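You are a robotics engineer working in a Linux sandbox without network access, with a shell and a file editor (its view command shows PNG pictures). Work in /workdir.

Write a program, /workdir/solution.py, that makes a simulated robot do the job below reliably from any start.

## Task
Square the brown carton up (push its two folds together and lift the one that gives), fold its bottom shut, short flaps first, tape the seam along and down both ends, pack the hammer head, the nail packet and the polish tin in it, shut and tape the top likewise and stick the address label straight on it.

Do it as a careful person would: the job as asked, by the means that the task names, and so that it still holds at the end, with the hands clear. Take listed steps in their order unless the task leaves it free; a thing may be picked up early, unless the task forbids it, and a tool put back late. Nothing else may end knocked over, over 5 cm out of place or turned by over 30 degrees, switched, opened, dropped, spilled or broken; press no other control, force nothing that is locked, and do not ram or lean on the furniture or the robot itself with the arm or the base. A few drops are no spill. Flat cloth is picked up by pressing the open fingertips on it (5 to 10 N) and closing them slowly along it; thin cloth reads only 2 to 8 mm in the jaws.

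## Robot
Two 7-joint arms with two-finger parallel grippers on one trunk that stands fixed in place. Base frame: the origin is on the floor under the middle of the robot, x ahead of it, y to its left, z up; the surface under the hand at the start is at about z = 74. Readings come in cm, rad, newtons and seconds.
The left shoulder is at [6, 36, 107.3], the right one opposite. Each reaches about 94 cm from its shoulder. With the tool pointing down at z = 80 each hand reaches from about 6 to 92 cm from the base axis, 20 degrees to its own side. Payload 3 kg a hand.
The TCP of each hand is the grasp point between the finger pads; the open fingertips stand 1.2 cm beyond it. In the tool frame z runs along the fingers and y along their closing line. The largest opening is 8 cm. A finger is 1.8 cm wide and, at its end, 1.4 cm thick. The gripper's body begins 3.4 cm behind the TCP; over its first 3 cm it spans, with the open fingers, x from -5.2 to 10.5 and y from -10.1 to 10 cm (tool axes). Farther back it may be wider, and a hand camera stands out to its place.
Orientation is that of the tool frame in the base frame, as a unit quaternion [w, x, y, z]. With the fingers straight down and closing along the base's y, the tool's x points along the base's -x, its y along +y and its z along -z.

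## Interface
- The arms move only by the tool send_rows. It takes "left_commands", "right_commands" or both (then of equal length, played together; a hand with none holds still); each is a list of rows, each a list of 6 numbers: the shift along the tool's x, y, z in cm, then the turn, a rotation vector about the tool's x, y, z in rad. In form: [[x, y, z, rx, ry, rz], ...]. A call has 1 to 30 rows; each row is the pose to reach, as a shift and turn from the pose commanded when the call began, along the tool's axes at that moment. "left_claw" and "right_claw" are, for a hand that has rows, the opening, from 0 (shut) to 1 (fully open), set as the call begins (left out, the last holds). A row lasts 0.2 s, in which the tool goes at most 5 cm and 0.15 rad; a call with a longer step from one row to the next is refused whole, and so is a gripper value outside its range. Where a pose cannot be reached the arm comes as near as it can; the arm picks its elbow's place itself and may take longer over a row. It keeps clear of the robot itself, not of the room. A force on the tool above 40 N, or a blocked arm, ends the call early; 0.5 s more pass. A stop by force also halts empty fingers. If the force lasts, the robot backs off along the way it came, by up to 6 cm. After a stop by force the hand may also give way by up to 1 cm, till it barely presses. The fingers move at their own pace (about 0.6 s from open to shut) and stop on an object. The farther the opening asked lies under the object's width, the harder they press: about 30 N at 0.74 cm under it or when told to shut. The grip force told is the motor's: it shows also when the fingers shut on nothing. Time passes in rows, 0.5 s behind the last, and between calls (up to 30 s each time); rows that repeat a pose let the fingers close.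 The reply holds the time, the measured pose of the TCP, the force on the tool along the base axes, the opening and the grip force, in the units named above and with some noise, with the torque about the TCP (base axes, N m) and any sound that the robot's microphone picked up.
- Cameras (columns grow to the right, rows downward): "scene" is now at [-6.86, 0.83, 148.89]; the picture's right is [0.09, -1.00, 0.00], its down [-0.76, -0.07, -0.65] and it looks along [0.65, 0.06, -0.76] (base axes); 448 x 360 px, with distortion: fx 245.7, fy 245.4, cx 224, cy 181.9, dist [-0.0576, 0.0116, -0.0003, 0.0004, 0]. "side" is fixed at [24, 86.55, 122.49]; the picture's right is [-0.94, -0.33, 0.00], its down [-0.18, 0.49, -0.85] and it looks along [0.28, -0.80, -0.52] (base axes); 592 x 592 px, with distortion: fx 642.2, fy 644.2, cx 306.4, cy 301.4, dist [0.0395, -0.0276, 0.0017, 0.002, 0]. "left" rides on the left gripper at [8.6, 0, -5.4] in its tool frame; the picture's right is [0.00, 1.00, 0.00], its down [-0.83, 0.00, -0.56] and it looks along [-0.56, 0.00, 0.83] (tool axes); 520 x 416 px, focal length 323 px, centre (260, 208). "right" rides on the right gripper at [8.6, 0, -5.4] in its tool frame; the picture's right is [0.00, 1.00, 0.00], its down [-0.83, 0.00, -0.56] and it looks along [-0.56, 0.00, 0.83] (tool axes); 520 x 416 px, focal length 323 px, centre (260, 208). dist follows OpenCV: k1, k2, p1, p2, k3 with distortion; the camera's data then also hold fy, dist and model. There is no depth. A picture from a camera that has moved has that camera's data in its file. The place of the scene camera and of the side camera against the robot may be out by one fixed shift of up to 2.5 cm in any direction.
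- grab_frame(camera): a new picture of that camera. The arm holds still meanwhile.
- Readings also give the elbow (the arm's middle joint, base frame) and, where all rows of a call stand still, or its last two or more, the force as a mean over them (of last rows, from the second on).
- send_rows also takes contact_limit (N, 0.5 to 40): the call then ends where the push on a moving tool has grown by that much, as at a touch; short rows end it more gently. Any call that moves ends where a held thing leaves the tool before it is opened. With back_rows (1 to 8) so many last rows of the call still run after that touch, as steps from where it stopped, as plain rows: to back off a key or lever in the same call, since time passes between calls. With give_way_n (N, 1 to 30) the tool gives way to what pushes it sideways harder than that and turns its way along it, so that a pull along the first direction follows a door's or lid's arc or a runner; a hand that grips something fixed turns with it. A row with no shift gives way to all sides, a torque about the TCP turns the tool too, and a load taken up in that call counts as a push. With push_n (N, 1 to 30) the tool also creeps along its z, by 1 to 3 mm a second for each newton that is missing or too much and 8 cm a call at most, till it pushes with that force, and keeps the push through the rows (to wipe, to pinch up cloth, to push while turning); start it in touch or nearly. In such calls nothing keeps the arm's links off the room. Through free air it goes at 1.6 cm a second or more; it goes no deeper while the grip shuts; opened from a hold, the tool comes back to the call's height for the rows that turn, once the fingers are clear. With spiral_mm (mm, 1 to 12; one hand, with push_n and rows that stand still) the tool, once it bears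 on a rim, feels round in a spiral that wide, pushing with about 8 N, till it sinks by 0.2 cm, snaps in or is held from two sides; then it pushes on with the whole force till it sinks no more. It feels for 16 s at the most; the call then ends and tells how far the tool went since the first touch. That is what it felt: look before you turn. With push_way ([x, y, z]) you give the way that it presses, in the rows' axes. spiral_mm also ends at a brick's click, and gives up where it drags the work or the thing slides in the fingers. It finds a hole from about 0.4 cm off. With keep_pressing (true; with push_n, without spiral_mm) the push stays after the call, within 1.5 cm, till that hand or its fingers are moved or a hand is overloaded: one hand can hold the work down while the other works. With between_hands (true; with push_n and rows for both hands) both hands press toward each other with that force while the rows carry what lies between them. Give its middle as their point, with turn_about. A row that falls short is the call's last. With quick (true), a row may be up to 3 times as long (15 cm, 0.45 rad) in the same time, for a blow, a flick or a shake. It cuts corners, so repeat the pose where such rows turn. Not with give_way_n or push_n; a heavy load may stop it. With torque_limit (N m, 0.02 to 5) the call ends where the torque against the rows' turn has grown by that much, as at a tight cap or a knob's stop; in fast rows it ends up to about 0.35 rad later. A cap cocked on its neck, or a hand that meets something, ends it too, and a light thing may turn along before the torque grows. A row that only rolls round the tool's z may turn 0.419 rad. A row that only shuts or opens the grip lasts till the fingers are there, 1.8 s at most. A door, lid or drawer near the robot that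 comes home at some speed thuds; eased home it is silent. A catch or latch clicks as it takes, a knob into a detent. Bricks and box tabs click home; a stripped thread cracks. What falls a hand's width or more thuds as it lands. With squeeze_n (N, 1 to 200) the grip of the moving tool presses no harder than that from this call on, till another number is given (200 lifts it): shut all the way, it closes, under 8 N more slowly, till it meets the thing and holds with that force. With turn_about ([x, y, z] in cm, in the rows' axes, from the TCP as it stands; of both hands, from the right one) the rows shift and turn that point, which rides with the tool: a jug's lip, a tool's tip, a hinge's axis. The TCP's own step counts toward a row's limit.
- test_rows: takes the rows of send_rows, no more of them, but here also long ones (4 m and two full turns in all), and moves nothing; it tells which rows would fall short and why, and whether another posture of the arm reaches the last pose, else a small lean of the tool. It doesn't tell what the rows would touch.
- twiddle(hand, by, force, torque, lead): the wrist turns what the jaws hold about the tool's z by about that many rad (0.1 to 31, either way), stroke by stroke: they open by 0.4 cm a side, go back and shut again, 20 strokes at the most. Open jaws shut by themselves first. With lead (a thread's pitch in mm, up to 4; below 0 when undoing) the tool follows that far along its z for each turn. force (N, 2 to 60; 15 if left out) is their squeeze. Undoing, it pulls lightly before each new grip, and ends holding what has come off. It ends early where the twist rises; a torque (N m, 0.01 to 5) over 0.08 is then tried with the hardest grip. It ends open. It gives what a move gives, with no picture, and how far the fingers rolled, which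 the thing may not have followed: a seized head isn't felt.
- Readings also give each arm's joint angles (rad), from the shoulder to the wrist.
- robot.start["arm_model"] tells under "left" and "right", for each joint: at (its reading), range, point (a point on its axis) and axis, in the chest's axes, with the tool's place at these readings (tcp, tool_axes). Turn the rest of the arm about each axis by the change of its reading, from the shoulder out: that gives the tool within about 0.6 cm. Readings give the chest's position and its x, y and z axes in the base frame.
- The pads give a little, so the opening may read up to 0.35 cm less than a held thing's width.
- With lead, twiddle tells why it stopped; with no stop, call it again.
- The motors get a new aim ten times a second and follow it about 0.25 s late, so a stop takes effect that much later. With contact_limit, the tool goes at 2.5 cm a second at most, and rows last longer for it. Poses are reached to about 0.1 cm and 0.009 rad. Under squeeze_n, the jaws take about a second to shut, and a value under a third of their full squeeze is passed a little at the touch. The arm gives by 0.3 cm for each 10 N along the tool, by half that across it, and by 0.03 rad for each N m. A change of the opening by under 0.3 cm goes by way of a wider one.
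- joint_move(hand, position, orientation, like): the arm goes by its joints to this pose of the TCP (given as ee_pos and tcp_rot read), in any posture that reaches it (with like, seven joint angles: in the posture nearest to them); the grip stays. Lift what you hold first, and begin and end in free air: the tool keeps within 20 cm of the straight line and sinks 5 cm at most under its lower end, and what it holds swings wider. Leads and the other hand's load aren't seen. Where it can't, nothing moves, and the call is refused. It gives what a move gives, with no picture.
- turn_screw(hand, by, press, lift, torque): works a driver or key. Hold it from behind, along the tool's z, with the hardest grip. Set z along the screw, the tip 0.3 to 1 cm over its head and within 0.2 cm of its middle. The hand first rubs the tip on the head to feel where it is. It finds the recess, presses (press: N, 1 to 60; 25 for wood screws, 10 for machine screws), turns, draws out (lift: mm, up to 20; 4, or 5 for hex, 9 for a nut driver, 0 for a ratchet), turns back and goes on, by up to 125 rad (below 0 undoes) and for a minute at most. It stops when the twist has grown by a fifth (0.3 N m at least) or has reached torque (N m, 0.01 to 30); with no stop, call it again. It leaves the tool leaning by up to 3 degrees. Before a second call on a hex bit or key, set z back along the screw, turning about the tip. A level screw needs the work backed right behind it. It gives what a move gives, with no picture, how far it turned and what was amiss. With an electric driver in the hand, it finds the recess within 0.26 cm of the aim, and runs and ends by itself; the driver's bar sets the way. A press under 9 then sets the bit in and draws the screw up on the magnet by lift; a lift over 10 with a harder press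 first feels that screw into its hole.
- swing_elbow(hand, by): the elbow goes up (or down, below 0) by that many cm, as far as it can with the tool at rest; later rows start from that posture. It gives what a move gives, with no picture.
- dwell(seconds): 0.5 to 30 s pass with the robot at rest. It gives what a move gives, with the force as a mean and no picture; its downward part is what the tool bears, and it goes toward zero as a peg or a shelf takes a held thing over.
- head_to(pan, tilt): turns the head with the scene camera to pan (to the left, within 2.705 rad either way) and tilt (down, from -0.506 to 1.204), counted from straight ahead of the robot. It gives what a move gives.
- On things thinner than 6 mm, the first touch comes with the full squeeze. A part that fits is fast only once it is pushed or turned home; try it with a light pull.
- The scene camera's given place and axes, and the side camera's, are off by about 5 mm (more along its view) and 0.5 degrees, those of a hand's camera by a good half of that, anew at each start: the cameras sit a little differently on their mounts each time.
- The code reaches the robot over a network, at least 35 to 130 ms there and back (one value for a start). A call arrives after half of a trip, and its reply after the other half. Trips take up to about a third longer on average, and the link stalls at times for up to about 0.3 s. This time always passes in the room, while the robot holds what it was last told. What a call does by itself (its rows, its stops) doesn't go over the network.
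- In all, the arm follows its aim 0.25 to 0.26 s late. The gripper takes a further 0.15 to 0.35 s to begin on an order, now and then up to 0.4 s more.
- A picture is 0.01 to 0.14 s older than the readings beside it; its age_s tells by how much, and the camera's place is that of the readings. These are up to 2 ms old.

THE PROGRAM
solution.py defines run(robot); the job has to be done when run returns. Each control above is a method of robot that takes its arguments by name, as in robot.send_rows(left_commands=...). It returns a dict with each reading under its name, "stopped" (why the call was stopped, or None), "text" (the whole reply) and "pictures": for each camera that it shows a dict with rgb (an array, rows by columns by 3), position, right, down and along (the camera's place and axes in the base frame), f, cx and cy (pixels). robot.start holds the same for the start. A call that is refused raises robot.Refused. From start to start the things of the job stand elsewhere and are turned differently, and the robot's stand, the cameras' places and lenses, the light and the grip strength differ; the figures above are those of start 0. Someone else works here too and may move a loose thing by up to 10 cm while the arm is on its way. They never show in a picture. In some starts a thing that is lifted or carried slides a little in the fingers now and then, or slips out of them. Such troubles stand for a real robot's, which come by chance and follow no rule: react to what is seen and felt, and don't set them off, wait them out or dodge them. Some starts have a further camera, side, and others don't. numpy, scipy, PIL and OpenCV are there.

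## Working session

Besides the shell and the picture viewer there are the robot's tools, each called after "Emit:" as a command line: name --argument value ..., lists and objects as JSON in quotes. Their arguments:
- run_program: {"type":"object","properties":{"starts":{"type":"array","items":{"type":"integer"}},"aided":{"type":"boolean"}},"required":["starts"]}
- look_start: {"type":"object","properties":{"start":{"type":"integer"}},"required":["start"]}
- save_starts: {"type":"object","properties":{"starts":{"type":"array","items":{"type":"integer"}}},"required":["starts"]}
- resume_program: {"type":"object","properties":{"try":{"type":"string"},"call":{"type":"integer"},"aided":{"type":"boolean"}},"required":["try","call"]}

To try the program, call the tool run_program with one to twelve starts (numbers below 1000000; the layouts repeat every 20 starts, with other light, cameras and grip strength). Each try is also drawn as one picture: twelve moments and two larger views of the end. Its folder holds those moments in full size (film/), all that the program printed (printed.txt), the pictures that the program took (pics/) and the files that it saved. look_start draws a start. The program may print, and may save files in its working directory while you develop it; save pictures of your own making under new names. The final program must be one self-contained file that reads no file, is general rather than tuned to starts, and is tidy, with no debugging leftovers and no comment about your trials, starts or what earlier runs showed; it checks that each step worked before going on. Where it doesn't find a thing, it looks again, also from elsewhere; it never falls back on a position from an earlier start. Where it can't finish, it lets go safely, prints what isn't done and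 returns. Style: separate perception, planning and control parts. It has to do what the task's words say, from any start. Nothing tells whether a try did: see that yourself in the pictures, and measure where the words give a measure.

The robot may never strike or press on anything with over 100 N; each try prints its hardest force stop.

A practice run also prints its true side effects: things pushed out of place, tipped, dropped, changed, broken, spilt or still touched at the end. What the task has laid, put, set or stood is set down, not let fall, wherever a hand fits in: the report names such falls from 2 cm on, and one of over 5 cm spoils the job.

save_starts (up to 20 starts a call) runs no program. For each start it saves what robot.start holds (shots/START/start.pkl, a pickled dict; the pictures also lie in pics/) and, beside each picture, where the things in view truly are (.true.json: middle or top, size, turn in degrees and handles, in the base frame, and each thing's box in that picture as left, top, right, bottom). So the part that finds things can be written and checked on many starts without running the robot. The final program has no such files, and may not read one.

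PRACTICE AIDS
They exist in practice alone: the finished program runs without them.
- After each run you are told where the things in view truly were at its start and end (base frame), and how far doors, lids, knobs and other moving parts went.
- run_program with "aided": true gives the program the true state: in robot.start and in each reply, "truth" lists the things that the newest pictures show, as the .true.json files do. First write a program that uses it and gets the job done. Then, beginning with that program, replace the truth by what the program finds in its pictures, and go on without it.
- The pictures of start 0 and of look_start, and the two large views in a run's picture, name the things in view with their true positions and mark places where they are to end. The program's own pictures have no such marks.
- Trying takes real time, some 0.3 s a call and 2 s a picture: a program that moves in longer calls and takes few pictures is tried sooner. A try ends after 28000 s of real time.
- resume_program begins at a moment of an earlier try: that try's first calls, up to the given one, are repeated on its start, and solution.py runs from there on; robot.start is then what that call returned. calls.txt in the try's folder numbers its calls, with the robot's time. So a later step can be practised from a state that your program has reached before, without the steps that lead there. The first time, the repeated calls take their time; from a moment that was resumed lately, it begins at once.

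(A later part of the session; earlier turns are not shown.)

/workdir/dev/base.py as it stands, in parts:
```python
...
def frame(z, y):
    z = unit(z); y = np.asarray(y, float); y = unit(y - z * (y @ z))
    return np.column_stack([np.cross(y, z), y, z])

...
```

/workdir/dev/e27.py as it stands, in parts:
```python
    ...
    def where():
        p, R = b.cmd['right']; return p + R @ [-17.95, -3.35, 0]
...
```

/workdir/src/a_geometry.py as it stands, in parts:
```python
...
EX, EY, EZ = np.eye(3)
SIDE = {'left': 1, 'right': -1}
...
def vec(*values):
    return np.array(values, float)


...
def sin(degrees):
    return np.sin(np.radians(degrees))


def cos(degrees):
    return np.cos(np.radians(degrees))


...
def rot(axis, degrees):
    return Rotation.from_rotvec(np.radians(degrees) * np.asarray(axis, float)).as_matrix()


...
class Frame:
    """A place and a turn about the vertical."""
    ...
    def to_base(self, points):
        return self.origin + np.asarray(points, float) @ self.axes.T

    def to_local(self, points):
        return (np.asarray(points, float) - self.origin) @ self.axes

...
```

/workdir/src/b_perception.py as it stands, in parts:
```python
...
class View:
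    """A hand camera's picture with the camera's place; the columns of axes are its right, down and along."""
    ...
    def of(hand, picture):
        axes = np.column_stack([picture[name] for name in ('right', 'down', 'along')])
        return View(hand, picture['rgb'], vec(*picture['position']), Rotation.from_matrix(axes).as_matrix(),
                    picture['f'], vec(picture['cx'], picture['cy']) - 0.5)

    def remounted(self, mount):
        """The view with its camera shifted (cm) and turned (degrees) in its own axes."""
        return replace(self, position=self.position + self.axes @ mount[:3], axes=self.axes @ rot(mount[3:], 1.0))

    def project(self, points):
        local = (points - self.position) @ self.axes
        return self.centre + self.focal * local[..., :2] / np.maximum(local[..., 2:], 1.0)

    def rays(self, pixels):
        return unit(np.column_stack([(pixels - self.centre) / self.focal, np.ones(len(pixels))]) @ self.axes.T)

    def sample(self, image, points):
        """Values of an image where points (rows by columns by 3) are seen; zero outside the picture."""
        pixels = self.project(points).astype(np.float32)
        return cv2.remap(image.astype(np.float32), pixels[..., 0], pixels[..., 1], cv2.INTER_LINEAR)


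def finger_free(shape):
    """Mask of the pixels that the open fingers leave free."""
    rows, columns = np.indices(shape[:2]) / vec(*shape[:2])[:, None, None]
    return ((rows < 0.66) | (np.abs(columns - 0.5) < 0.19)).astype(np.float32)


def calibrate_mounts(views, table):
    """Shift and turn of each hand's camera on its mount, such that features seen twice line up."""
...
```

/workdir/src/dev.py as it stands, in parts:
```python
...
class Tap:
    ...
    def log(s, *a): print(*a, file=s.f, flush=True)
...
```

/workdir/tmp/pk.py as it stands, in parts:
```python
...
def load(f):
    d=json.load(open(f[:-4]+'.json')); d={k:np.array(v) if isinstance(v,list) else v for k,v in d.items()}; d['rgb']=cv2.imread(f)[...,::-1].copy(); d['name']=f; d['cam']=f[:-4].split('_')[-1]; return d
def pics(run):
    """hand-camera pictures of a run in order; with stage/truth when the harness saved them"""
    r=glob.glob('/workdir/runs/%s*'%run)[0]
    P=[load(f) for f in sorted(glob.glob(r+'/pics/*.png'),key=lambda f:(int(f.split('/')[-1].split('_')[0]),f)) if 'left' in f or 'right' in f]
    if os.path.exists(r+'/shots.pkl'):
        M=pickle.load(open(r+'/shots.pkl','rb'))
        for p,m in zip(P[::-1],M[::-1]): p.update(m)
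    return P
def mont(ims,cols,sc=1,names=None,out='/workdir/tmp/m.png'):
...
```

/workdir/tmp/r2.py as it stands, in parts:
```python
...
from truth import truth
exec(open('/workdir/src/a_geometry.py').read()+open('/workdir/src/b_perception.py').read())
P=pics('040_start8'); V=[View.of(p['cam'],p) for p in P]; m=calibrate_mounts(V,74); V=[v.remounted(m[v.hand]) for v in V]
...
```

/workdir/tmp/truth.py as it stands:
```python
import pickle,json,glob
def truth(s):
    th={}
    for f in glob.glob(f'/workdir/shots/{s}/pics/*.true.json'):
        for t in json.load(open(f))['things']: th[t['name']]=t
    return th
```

View /workdir/tmp/m.png

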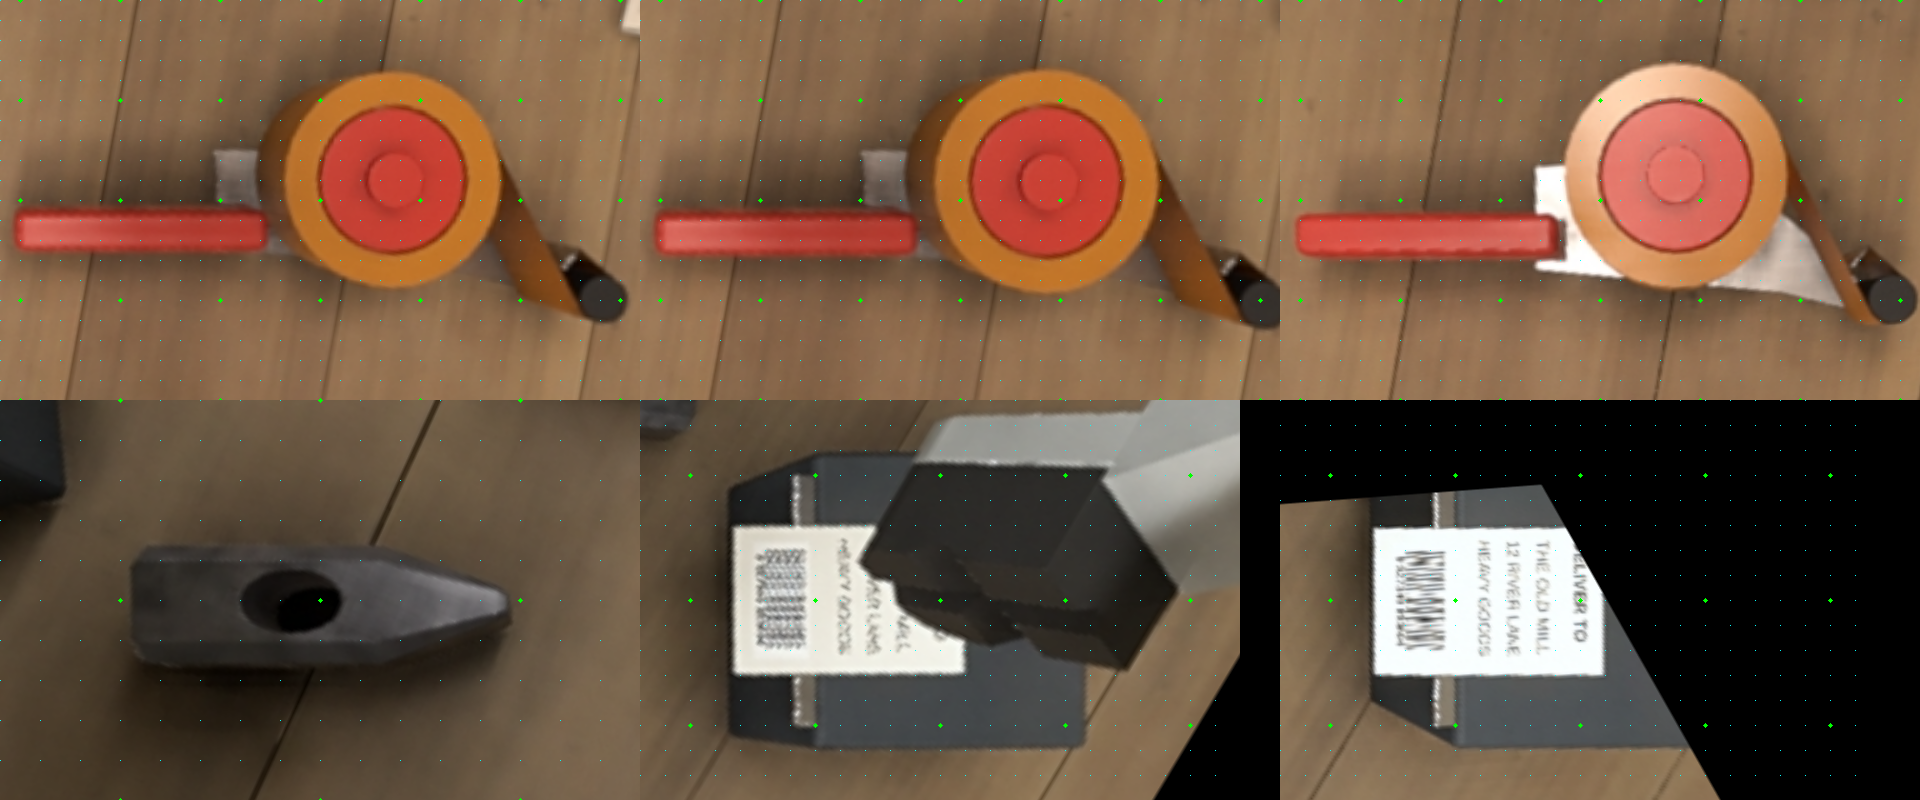

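```bash
cd /workdir; cat > src/a2_models.py <<'E'


# ======================================================================================================
# The things of the job, each in its own frame with z = 0 on the table
# ======================================================================================================

def box(xs, ys, zs):
    return np.array(list(itertools.product(xs, ys, zs)), float)


def prism(outline, zs):
    return np.array([(x, y, z) for x, y in outline for z in zs], float)


def cylinder(x, y, radius, zs):
    return prism([(x + radius * cos(a), y + radius * sin(a)) for a in range(0, 360, 15)], zs)


@dataclass(frozen=True, eq=False)
class Thing:
    name: str
    colour: str
    parts: tuple            # corners of the convex parts that show this colour
    period: float           # the turn after which it looks the same
    others: tuple = ()      # corners of its other parts

    @property
    def bulk(self):
        return self.parts + self.others

    @property
    def size(self):
        return np.ptp(np.vstack(self.bulk), axis=0)

    @property
    def top(self):
        return np.vstack(self.parts)[:, 2].max()


HAMMER = Thing('hammer head', 'grey', (prism([(-4.75, -1.5), (1.4, -1.5), (4.75, -0.35), (4.75, 0.35), (1.4, 1.5), (-4.75, 1.5)], (0, 3)),), 360)
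PACKET = Thing('nail packet', 'blue', (box((-4, 4), (-2.25, 2.25), (0, 2.8)),), 180)
TIN = Thing('polish tin', 'red', (cylinder(0, 0, 2.7, (0, 3.2)),), 1)
GUN = Thing('tape gun', 'red', (box((-15.3, -2.6), (-2.7, -0.6), (1.3, 4.5)), cylinder(3.8, 0.95, 5.35, (0.5, 5.5))), 360,
            (box((-3.5, 15.4), (-6.3, 1.0), (0, 0.5)), box((8.5, 15.4), (-6.3, -1.0), (0, 5.8))))
FEEDER = Thing('label feeder', 'grey', (box((-5.2, 5.8), (-5.9, 5.9), (0, 7.4)),), 90, (box((-8.4, -5), (-5, 5), (6.8, 7.5)),))
LABEL = Thing('address label', 'white', (box((-4.55, 4.55), (-2.9, 2.9), (0, 0.01)),), 180)
LEAFLET = Thing('leaflet', 'white', (np.array([(x, y, z) for x, z in ((0, 0), (15, 27), (30, 0)) for y in (-22, 22)], float),), 360)
ITEMS = (HAMMER, PACKET, TIN)
E
cat > tmp/pp.py <<'E'


def log_colours(rgb):
    red, green, blue = np.log(cv2.GaussianBlur(rgb.astype(np.float32), (0, 0), 1.0) + 6).transpose(2, 0, 1)
    return np.dstack([red - green, green - blue, (red + green + blue) / 3])


def ramp(values, against, certain):
    """Evidence from -1 at one value to 1 at the other."""
    return np.clip(2 * (values - against) / (certain - against) - 1, -1, 1)


def evidence(view, colour):
    """How much each pixel speaks for a colour, from -1 to 1."""
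    redness, yellowness, lightness = view.tint.transpose(2, 0, 1)
    warmth = redness + yellowness
    grey = ramp(warmth, -0.08, -0.28)
    if colour == 'blue':
        values = np.minimum(grey, cv2.morphologyEx(ramp(warmth, -0.6, -0.9), cv2.MORPH_CLOSE, np.ones((3, 3)), iterations=25))
    elif colour == 'white':
        values = cv2.morphologyEx(np.minimum(grey, ramp(lightness, 0.0, 0.5)), cv2.MORPH_CLOSE, np.ones((9, 9)))
    else:
        values = {'grey': grey, 'red': ramp(redness, 0.1, 0.3), 'card': ramp(yellowness, 0.03, 0.12), 'tape': ramp(yellowness, 0.3, 0.5),
                  'wood': ramp(warmth, -0.2, -0.08)}[colour]
    return cv2.GaussianBlur(values.astype(np.float32), (0, 0), 1.2)


def silhouette(view, parts):
    mask = np.zeros(view.rgb.shape[:2], np.uint8)
    for part in parts:
        corners = np.rint(16 * np.clip(view.project(part), -2000, 2500)).astype(np.int32)
        cv2.fillConvexPoly(mask, cv2.convexHull(corners), 1, shift=4)
    return mask


class Search:
    """Looks for a shape of one colour in some views, disregarding what other, known parts cover."""

    CELL = 0.5
    PLAN = np.dstack(np.meshgrid(np.arange(10, 115, CELL), np.arange(-70, 85, CELL)))

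    def __init__(self, views, colour, known=()):
        self.views = views
        self.weights = [view.valid * (1 - cv2.dilate(silhouette(view, known), np.ones((5, 5)))) for view in views]
        self.maps = [evidence(view, colour) * weight for view, weight in zip(views, self.weights)]

    def plan(self, height):
        """The evidence for each cell of a level plane."""
        points = np.dstack([self.PLAN, np.full(self.PLAN.shape[:2], height)])
        total = sum(view.sample(values, points) for view, values in zip(self.views, self.maps))
        return total / (0.5 + sum(view.sample(weight, points) for view, weight in zip(self.views, self.weights)))

    def spot(self, parts, level, yaws, allowed):
        """The place and yaw at which the parts' footprint stands out best among the allowed cells."""
        plan = self.plan(level + np.vstack(parts)[:, 2].max()).astype(np.float32)
        reach = int(np.linalg.norm(np.vstack(parts)[:, :2], axis=1).max() / self.CELL) + 5
        best = (-np.inf, None)
        for yaw in yaws:
            inside = np.zeros((2 * reach + 1,) * 2, np.float32)
            for part in parts:
                corners = np.rint(16 * ((part @ rot(EZ, yaw).T)[:, :2] / self.CELL + reach)).astype(np.int32)
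                cv2.fillConvexPoly(inside, cv2.convexHull(corners), 1, shift=4)
            around = cv2.dilate(inside, np.ones((9, 9))) - inside
            response = np.where(allowed, cv2.filter2D(plan, -1, inside / inside.sum() - around / around.sum()), -9)
            if response.max() > best[0]:
                best = (response.max(), vec(*self.PLAN[np.unravel_index(response.argmax(), response.shape)], yaw))
        return best[1]

    def score(self, parts):
        return sum(np.vdot(silhouette(view, parts), values) for view, values in zip(self.views, self.maps))

    def fit(self, model, guess, steps):
        """The parameters, from a guess on, at which a model's silhouette covers the most evidence."""
        for share in (1.0, 0.4, 0.15):
            simplex = guess + np.vstack([np.zeros(len(guess)), share * np.diag(steps)])
            guess = optimize.minimize(lambda p: -self.score(model(p)), guess, method='Nelder-Mead',
                                      options={'initial_simplex': simplex, 'xatol': 0.02, 'fatol': np.inf, 'maxfev': 150}).x
        return guess

    def contrast(self, parts):
        """Mean evidence inside the silhouette less that around it: near 2 for a perfect match."""
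        sums = np.zeros((2, 2))
        for view, values, weight in zip(self.views, self.maps, self.weights):
            inside = silhouette(view, parts)
            for k, mask in enumerate((inside, cv2.dilate(inside, np.ones((21, 21))) - inside)):
                sums[k] += np.vdot(mask, values), np.vdot(mask, weight)
        inside, around = sums[:, 0] / (sums[:, 1] + 100)
        return inside - around


def placed(parts, frame):
    return [frame.to_base(part) for part in parts]


def level_frame(parameters, level):
    return Frame(vec(*parameters[:2], level), parameters[2])
E
cat > tmp/lib.py <<'E'
import sys,time,pickle; sys.path.insert(0,'/workdir/tmp')
from pk import *
from truth import truth
exec(''.join(open('/workdir/'+f).read() for f in ('src/a_geometry.py','src/a2_models.py','src/b_perception.py','tmp/pp.py')))
np.set_printoptions(precision=2,suppress=True,linewidth=200)
def prep(P,n=8):
    V=[View.of(p['cam'],p) for p in P]; m=calibrate_mounts(V[:n],74); V=[v.remounted(m[v.hand]) for v in V]
    G=np.dstack([*np.meshgrid(np.arange(40,70.),np.arange(-45,60.)),np.full((105,30),74.)]); ref={}
    for h in SIDE:
        S=np.vstack([v.sample(log_colours(v.rgb),G)[v.sample(finger_free(v.rgb.shape),G)>0.99] for v in V[:n] if v.hand==h]); ref[h]=np.median(S,0)
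    return [replace(v,tint=log_colours(v.rgb)-ref[v.hand].astype(np.float32),valid=finger_free(v.rgb.shape)) for v in V],ref
def draw(v,parts,im=None,col=(0,255,0)):
    im=v.rgb.copy() if im is None else im
    c,_=cv2.findContours(silhouette(v,parts),cv2.RETR_LIST,cv2.CHAIN_APPROX_NONE); cv2.drawContours(im,c,-1,col,1); return im
E
cat > tmp/t1.py <<'E'
exec(open('/workdir/tmp/lib.py').read())
ims=[]
for s in (8,15,10):
    V,ref=prep(pics('040_start%d'%s)); V=V[:8]; T=truth(s); print(s,ref)
    S=Search(V,'white'); p=S.spot(LEAFLET.parts,74-27,range(-24,25,8),True)
    def model(p): return placed([np.array([(x,y,z) for x,z in ((0,0),(p[4],p[5]),(2*p[4],0)) for y in (-p[3],p[3])])],level_frame(p,74))
    print(p); p=np.r_[p,22,15,27]
    for k in range(4): p=S.fit(model,p,[3,3,5,2,3,3])
    print(p,S.contrast(model(p))); known=model(p)
    for th in (GUN,TIN,PACKET,FEEDER,HAMMER):
        t=time.time(); S=Search(V,th.colour,known); p=S.spot(th.parts,74,np.arange(0,th.period,10),S.PLAN[...,0]<85); M=lambda p:placed(th.parts,level_frame(p,74))
        q=S.fit(M,p,[1,1,6]); n=[k for k in T if th.name in k]
        print('  ',th.name,p,q,round(S.contrast(M(q)),2),(T[n[0]]['centre'][:2],T[n[0]]['yaw']) if n else '',round(time.time()-t,1)); known+=placed(th.bulk if th!=FEEDER else th.parts,level_frame(q,74))
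    ims+=[draw(v,known) for v in V[2:]]
mont(ims,6,0.62)
E
python tmp/t1.py
```

```text
8 {'left': array([0.19, 0.27, 4.7 ], dtype=float32), 'right': array([0.26, 0.32, 4.79], dtype=float32)}
[80.5 17.   0. ]
[81.32 16.89 -3.89 20.87 14.92 32.47] 1.3981176509754651
   tape gun [ 62.5 -16.5  10. ] [ 62.57 -16.56  10.28] 1.43 ([62.4, -16.6], 10.0) 1.0
   polish tin [ 62. -34.   0.] [ 62.63 -35.31   6.53] 1.69 ([62.5, -35.2], -135.0) 0.5
   nail packet [47.5 34.5 10. ] [47.77 34.72 11.89] 1.29 ([47.7, 34.7], 12.0) 0.7
   label feeder [68.  44.5 30. ] [68.36 44.87 30.8 ] 1.81 ([67.9, 44.7], -59.0) 0.6
   hammer head [ 52.   46.5 210. ] [ 52.36  47.12 205.67] 1.41 ([52.2, 46.8], -155.0) 1.0
15 {'left': array([0.21, 0.26, 4.6 ], dtype=float32), 'right': array([0.2 , 0.23, 4.73], dtype=float32)}
[68.   2.5  0. ]
[68.13  1.83 -1.13 20.25  8.96 34.93] 1.313240267166159
   tape gun [ 47.5 -26.   10. ] [ 47.04 -26.67  11.03] 1.29 ([47.4, -26.6], 10.0) 1.0
   polish tin [ 49.  -42.5   0. ] [ 49.31 -43.28   1.18] 1.66 ([49.3, -43.0], -146.0) 0.5
   nail packet [37.5 38.  10. ] [37.12 38.13  5.52] 0.96 ([37.5, 38.0], -172.0) 0.8
   label feeder [51.  35.5 70. ] [51.08 35.64 73.49] 1.5 ([51.3, 35.8], -107.0) 0.5
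   hammer head [ 35.  25. 260.] [ 34.55  24.96 267.08] 1.4 ([34.8, 25.1], -94.0) 0.9
10 {'left': array([0.2 , 0.28, 4.71], dtype=float32), 'right': array([0.22, 0.29, 4.46], dtype=float32)}
[94.   8.5  0. ]
[95.31  7.74 -0.18 20.74 13.24 31.05] 1.504180313709615
   tape gun [ 71.5 -21.5  10. ] [ 72.52 -21.68  10.35] 1.55 ([72.4, -21.6], 10.0) 0.9
   polish tin [ 59.5 -39.5   0. ] [ 60.38 -40.58   0.32] 1.67 ([60.2, -40.2], -24.0) 0.5
   nail packet [ 63.5  39.  140. ] [ 64.46  40.25 156.36] 0.88 ([64.5, 40.1], 154.0) 0.7
   label feeder [83.5 39.5  0. ] [84.34 39.35  4.08] 1.8  0.6
   hammer head [ 55.5  28.  190. ] [ 55.84  28.12 191.38] 1.4 ([55.9, 28.2], -169.0) 1.0
```

View /workdir/tmp/m.png

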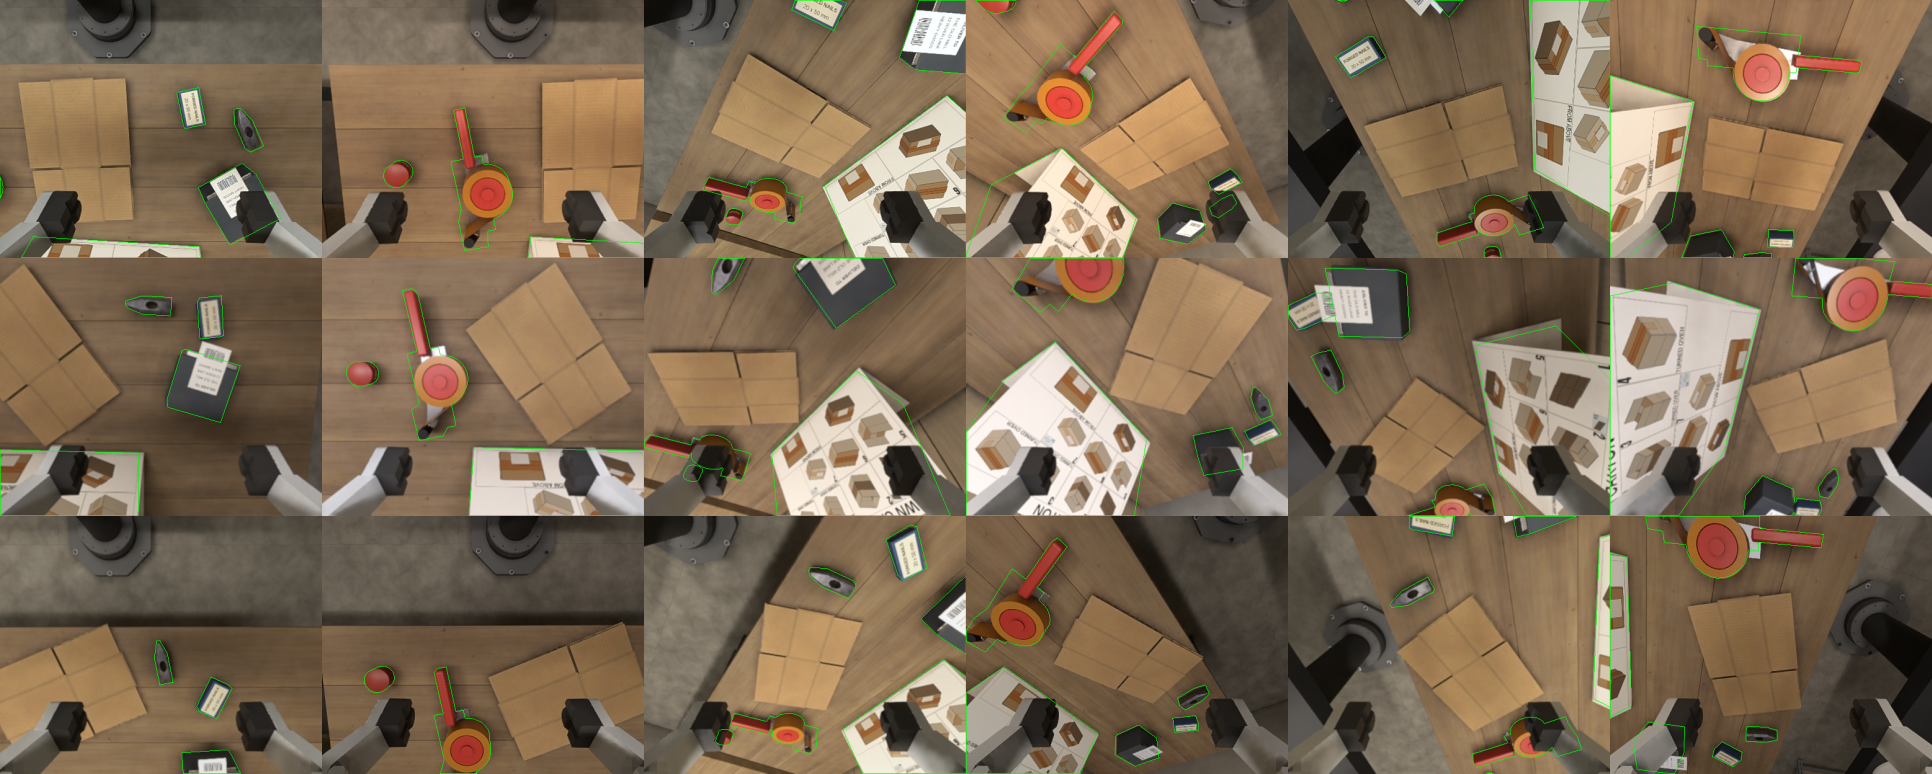

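```bash
cd /workdir; cat > tmp/t2.py <<'E'
exec(open('/workdir/tmp/lib.py').read())
ims=[]
for s,(x0,y0,yaw) in ((8,(81.3,16.9,-3.9)),(15,(68.1,1.8,-1.1)),(10,(95.3,7.7,0))):
    V,ref=prep(pics('040_start%d'%s)); V=V[:8]
    sift=cv2.SIFT_create(); Fs=[sift.detectAndCompute(cv2.cvtColor(v.rgb,7),v.valid.astype(np.uint8)) for v in V]; X=[]
    for i,j in itertools.combinations(range(8),2):
        for m,n in cv2.BFMatcher().knnMatch(Fs[i][1],Fs[j][1],k=2):
            if m.distance>0.75*n.distance: continue
            a=V[i].rays(np.array([Fs[i][0][m.queryIdx].pt]))[0]; b=V[j].rays(np.array([Fs[j][0][m.trainIdx].pt]))[0]; o=V[j].position-V[i].position; nn=np.cross(a,b)
            if abs(nn@o)/np.linalg.norm(nn)<0.15: X.append(V[i].position+a*(np.cross(o,b)@nn)/(nn@nn))
    X=Frame(vec(x0,y0,74),yaw).to_local(np.array(X)); X=X[(X[:,0]>-1)&(X[:,0]<25)&(X[:,2]>1)&(X[:,2]<40)&(abs(X[:,1])<22)]
    r=optimize.least_squares(lambda p:p[0]+p[1]*X[:,2]+p[2]*X[:,1]-X[:,0],[0,.4,0],loss='cauchy',f_scale=.2); print(s,len(X),r.x,X[:,2].max())
    for k in (2,4,7):
        v=V[k]; ims+=[((evidence(v,c)+1)*127).astype(np.uint8) for c in (('blue','card') if k!=7 else ('white','wood'))]
mont(ims,6,0.62)
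E
python tmp/t2.py
```

```text
8 120 [-0.94  0.58 -0.  ] 17.415180101828128
15 213 [-0.74  0.57 -0.  ] 21.986835849204013
10 12 [-1.24  0.61  0.02] 5.7726450094376816
```

View /workdir/tmp/m.png

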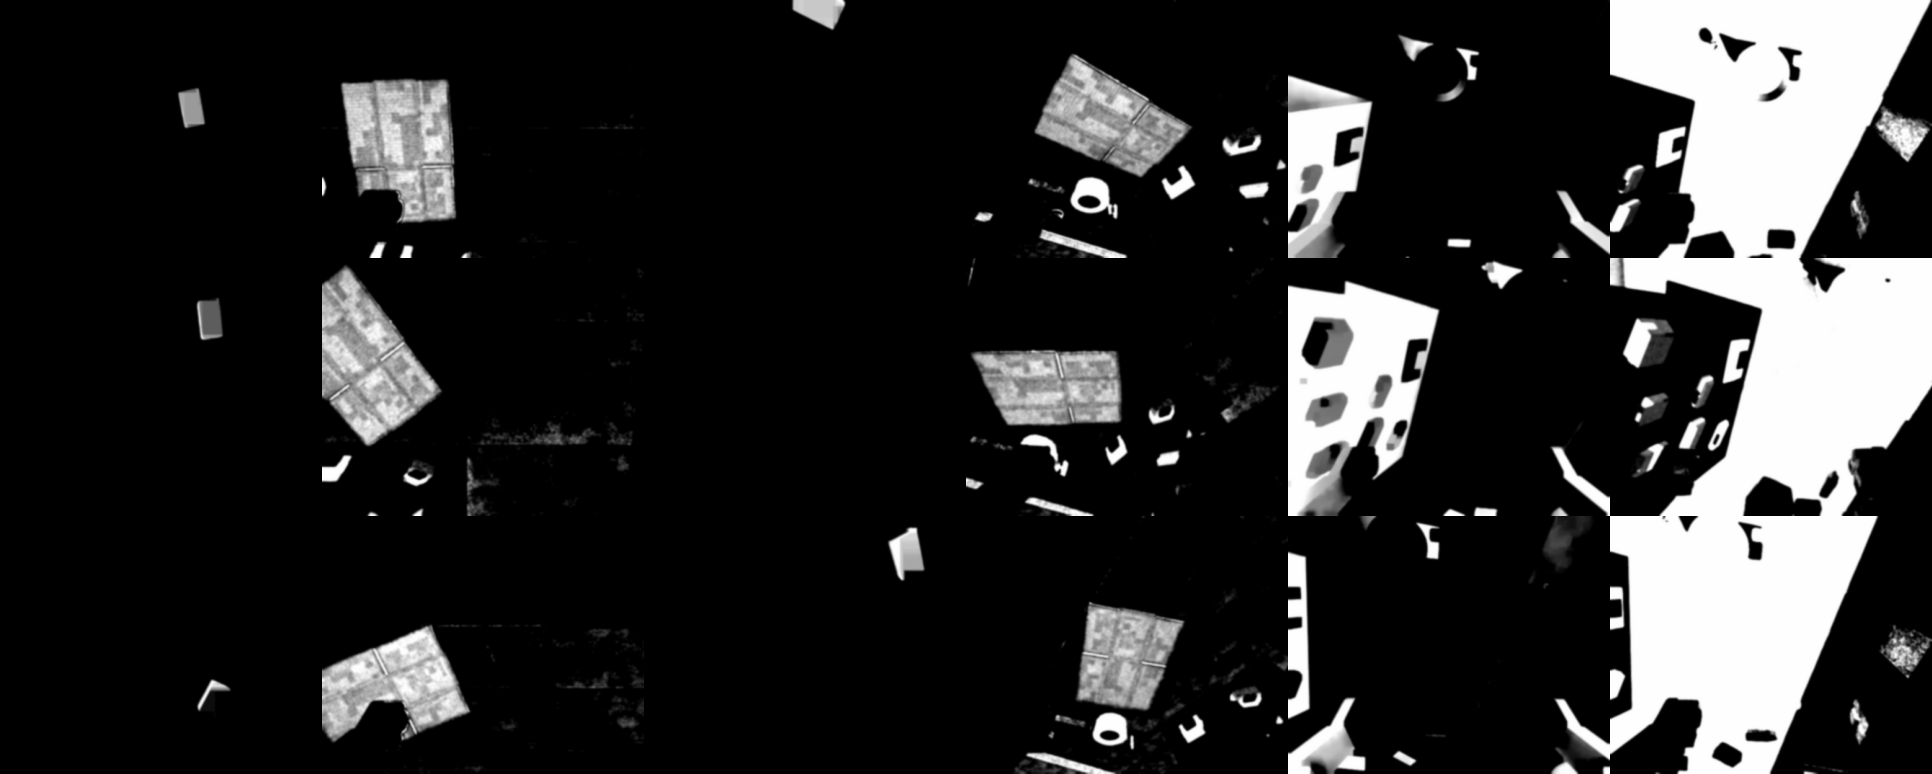

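```bash
cd /workdir; cat > tmp/t3.py <<'E'
exec(open('/workdir/tmp/lib.py').read())
R={}
for s in range(20):
    S=pickle.load(open(f'shots/{s}/start.pkl','rb')); T=truth(s)
    for h in SIDE:
        v=View.of(h,S['pictures'][h]); L=log_colours(v.rgb); val=finger_free(v.rgb.shape)
        A=L[val>0]; ok=(A[:,0]>0.05)&(A[:,0]<0.4); ref=np.median(A[ok],0); L=L-ref
        if h=='right': continue
        for th in (PACKET,HAMMER,FEEDER):
            if th.name not in T: continue
            F=Frame(vec(*T[th.name]['centre'][:2],74),T[th.name]['yaw']+(90 if th==FEEDER else 0))
            m=(silhouette(v,placed(th.parts,F))*val)>0
            if m.sum()<2000: continue
            w=L[m][:,0]+L[m][:,1]; R.setdefault(th.name,[]).append(np.r_[np.percentile(w,[2,10,30,50,70]),np.percentile(L[m][:,2],[10,50,90])])
for k,v in R.items(): print(k,len(v)); print(np.min(v,0)); print(np.max(v,0))
E
python tmp/t3.py
```

```text
nail packet 16
[-0.99 -0.94 -0.72 -0.43 -0.31 -1.06  0.05  0.5 ]
[-0.85 -0.75 -0.34 -0.24 -0.21 -0.08  0.72  0.94]
hammer head 14
[-0.49 -0.49 -0.46 -0.43 -0.39 -1.42 -0.58 -0.41]
[-0.42 -0.4  -0.37 -0.29 -0.12 -0.67 -0.17  0.58]
label feeder 18
[-0.55 -0.54 -0.51 -0.5  -0.47 -1.09 -0.86  0.57]
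[-0.51 -0.5  -0.44 -0.38 -0.34 -0.34 -0.01  1.01]
```

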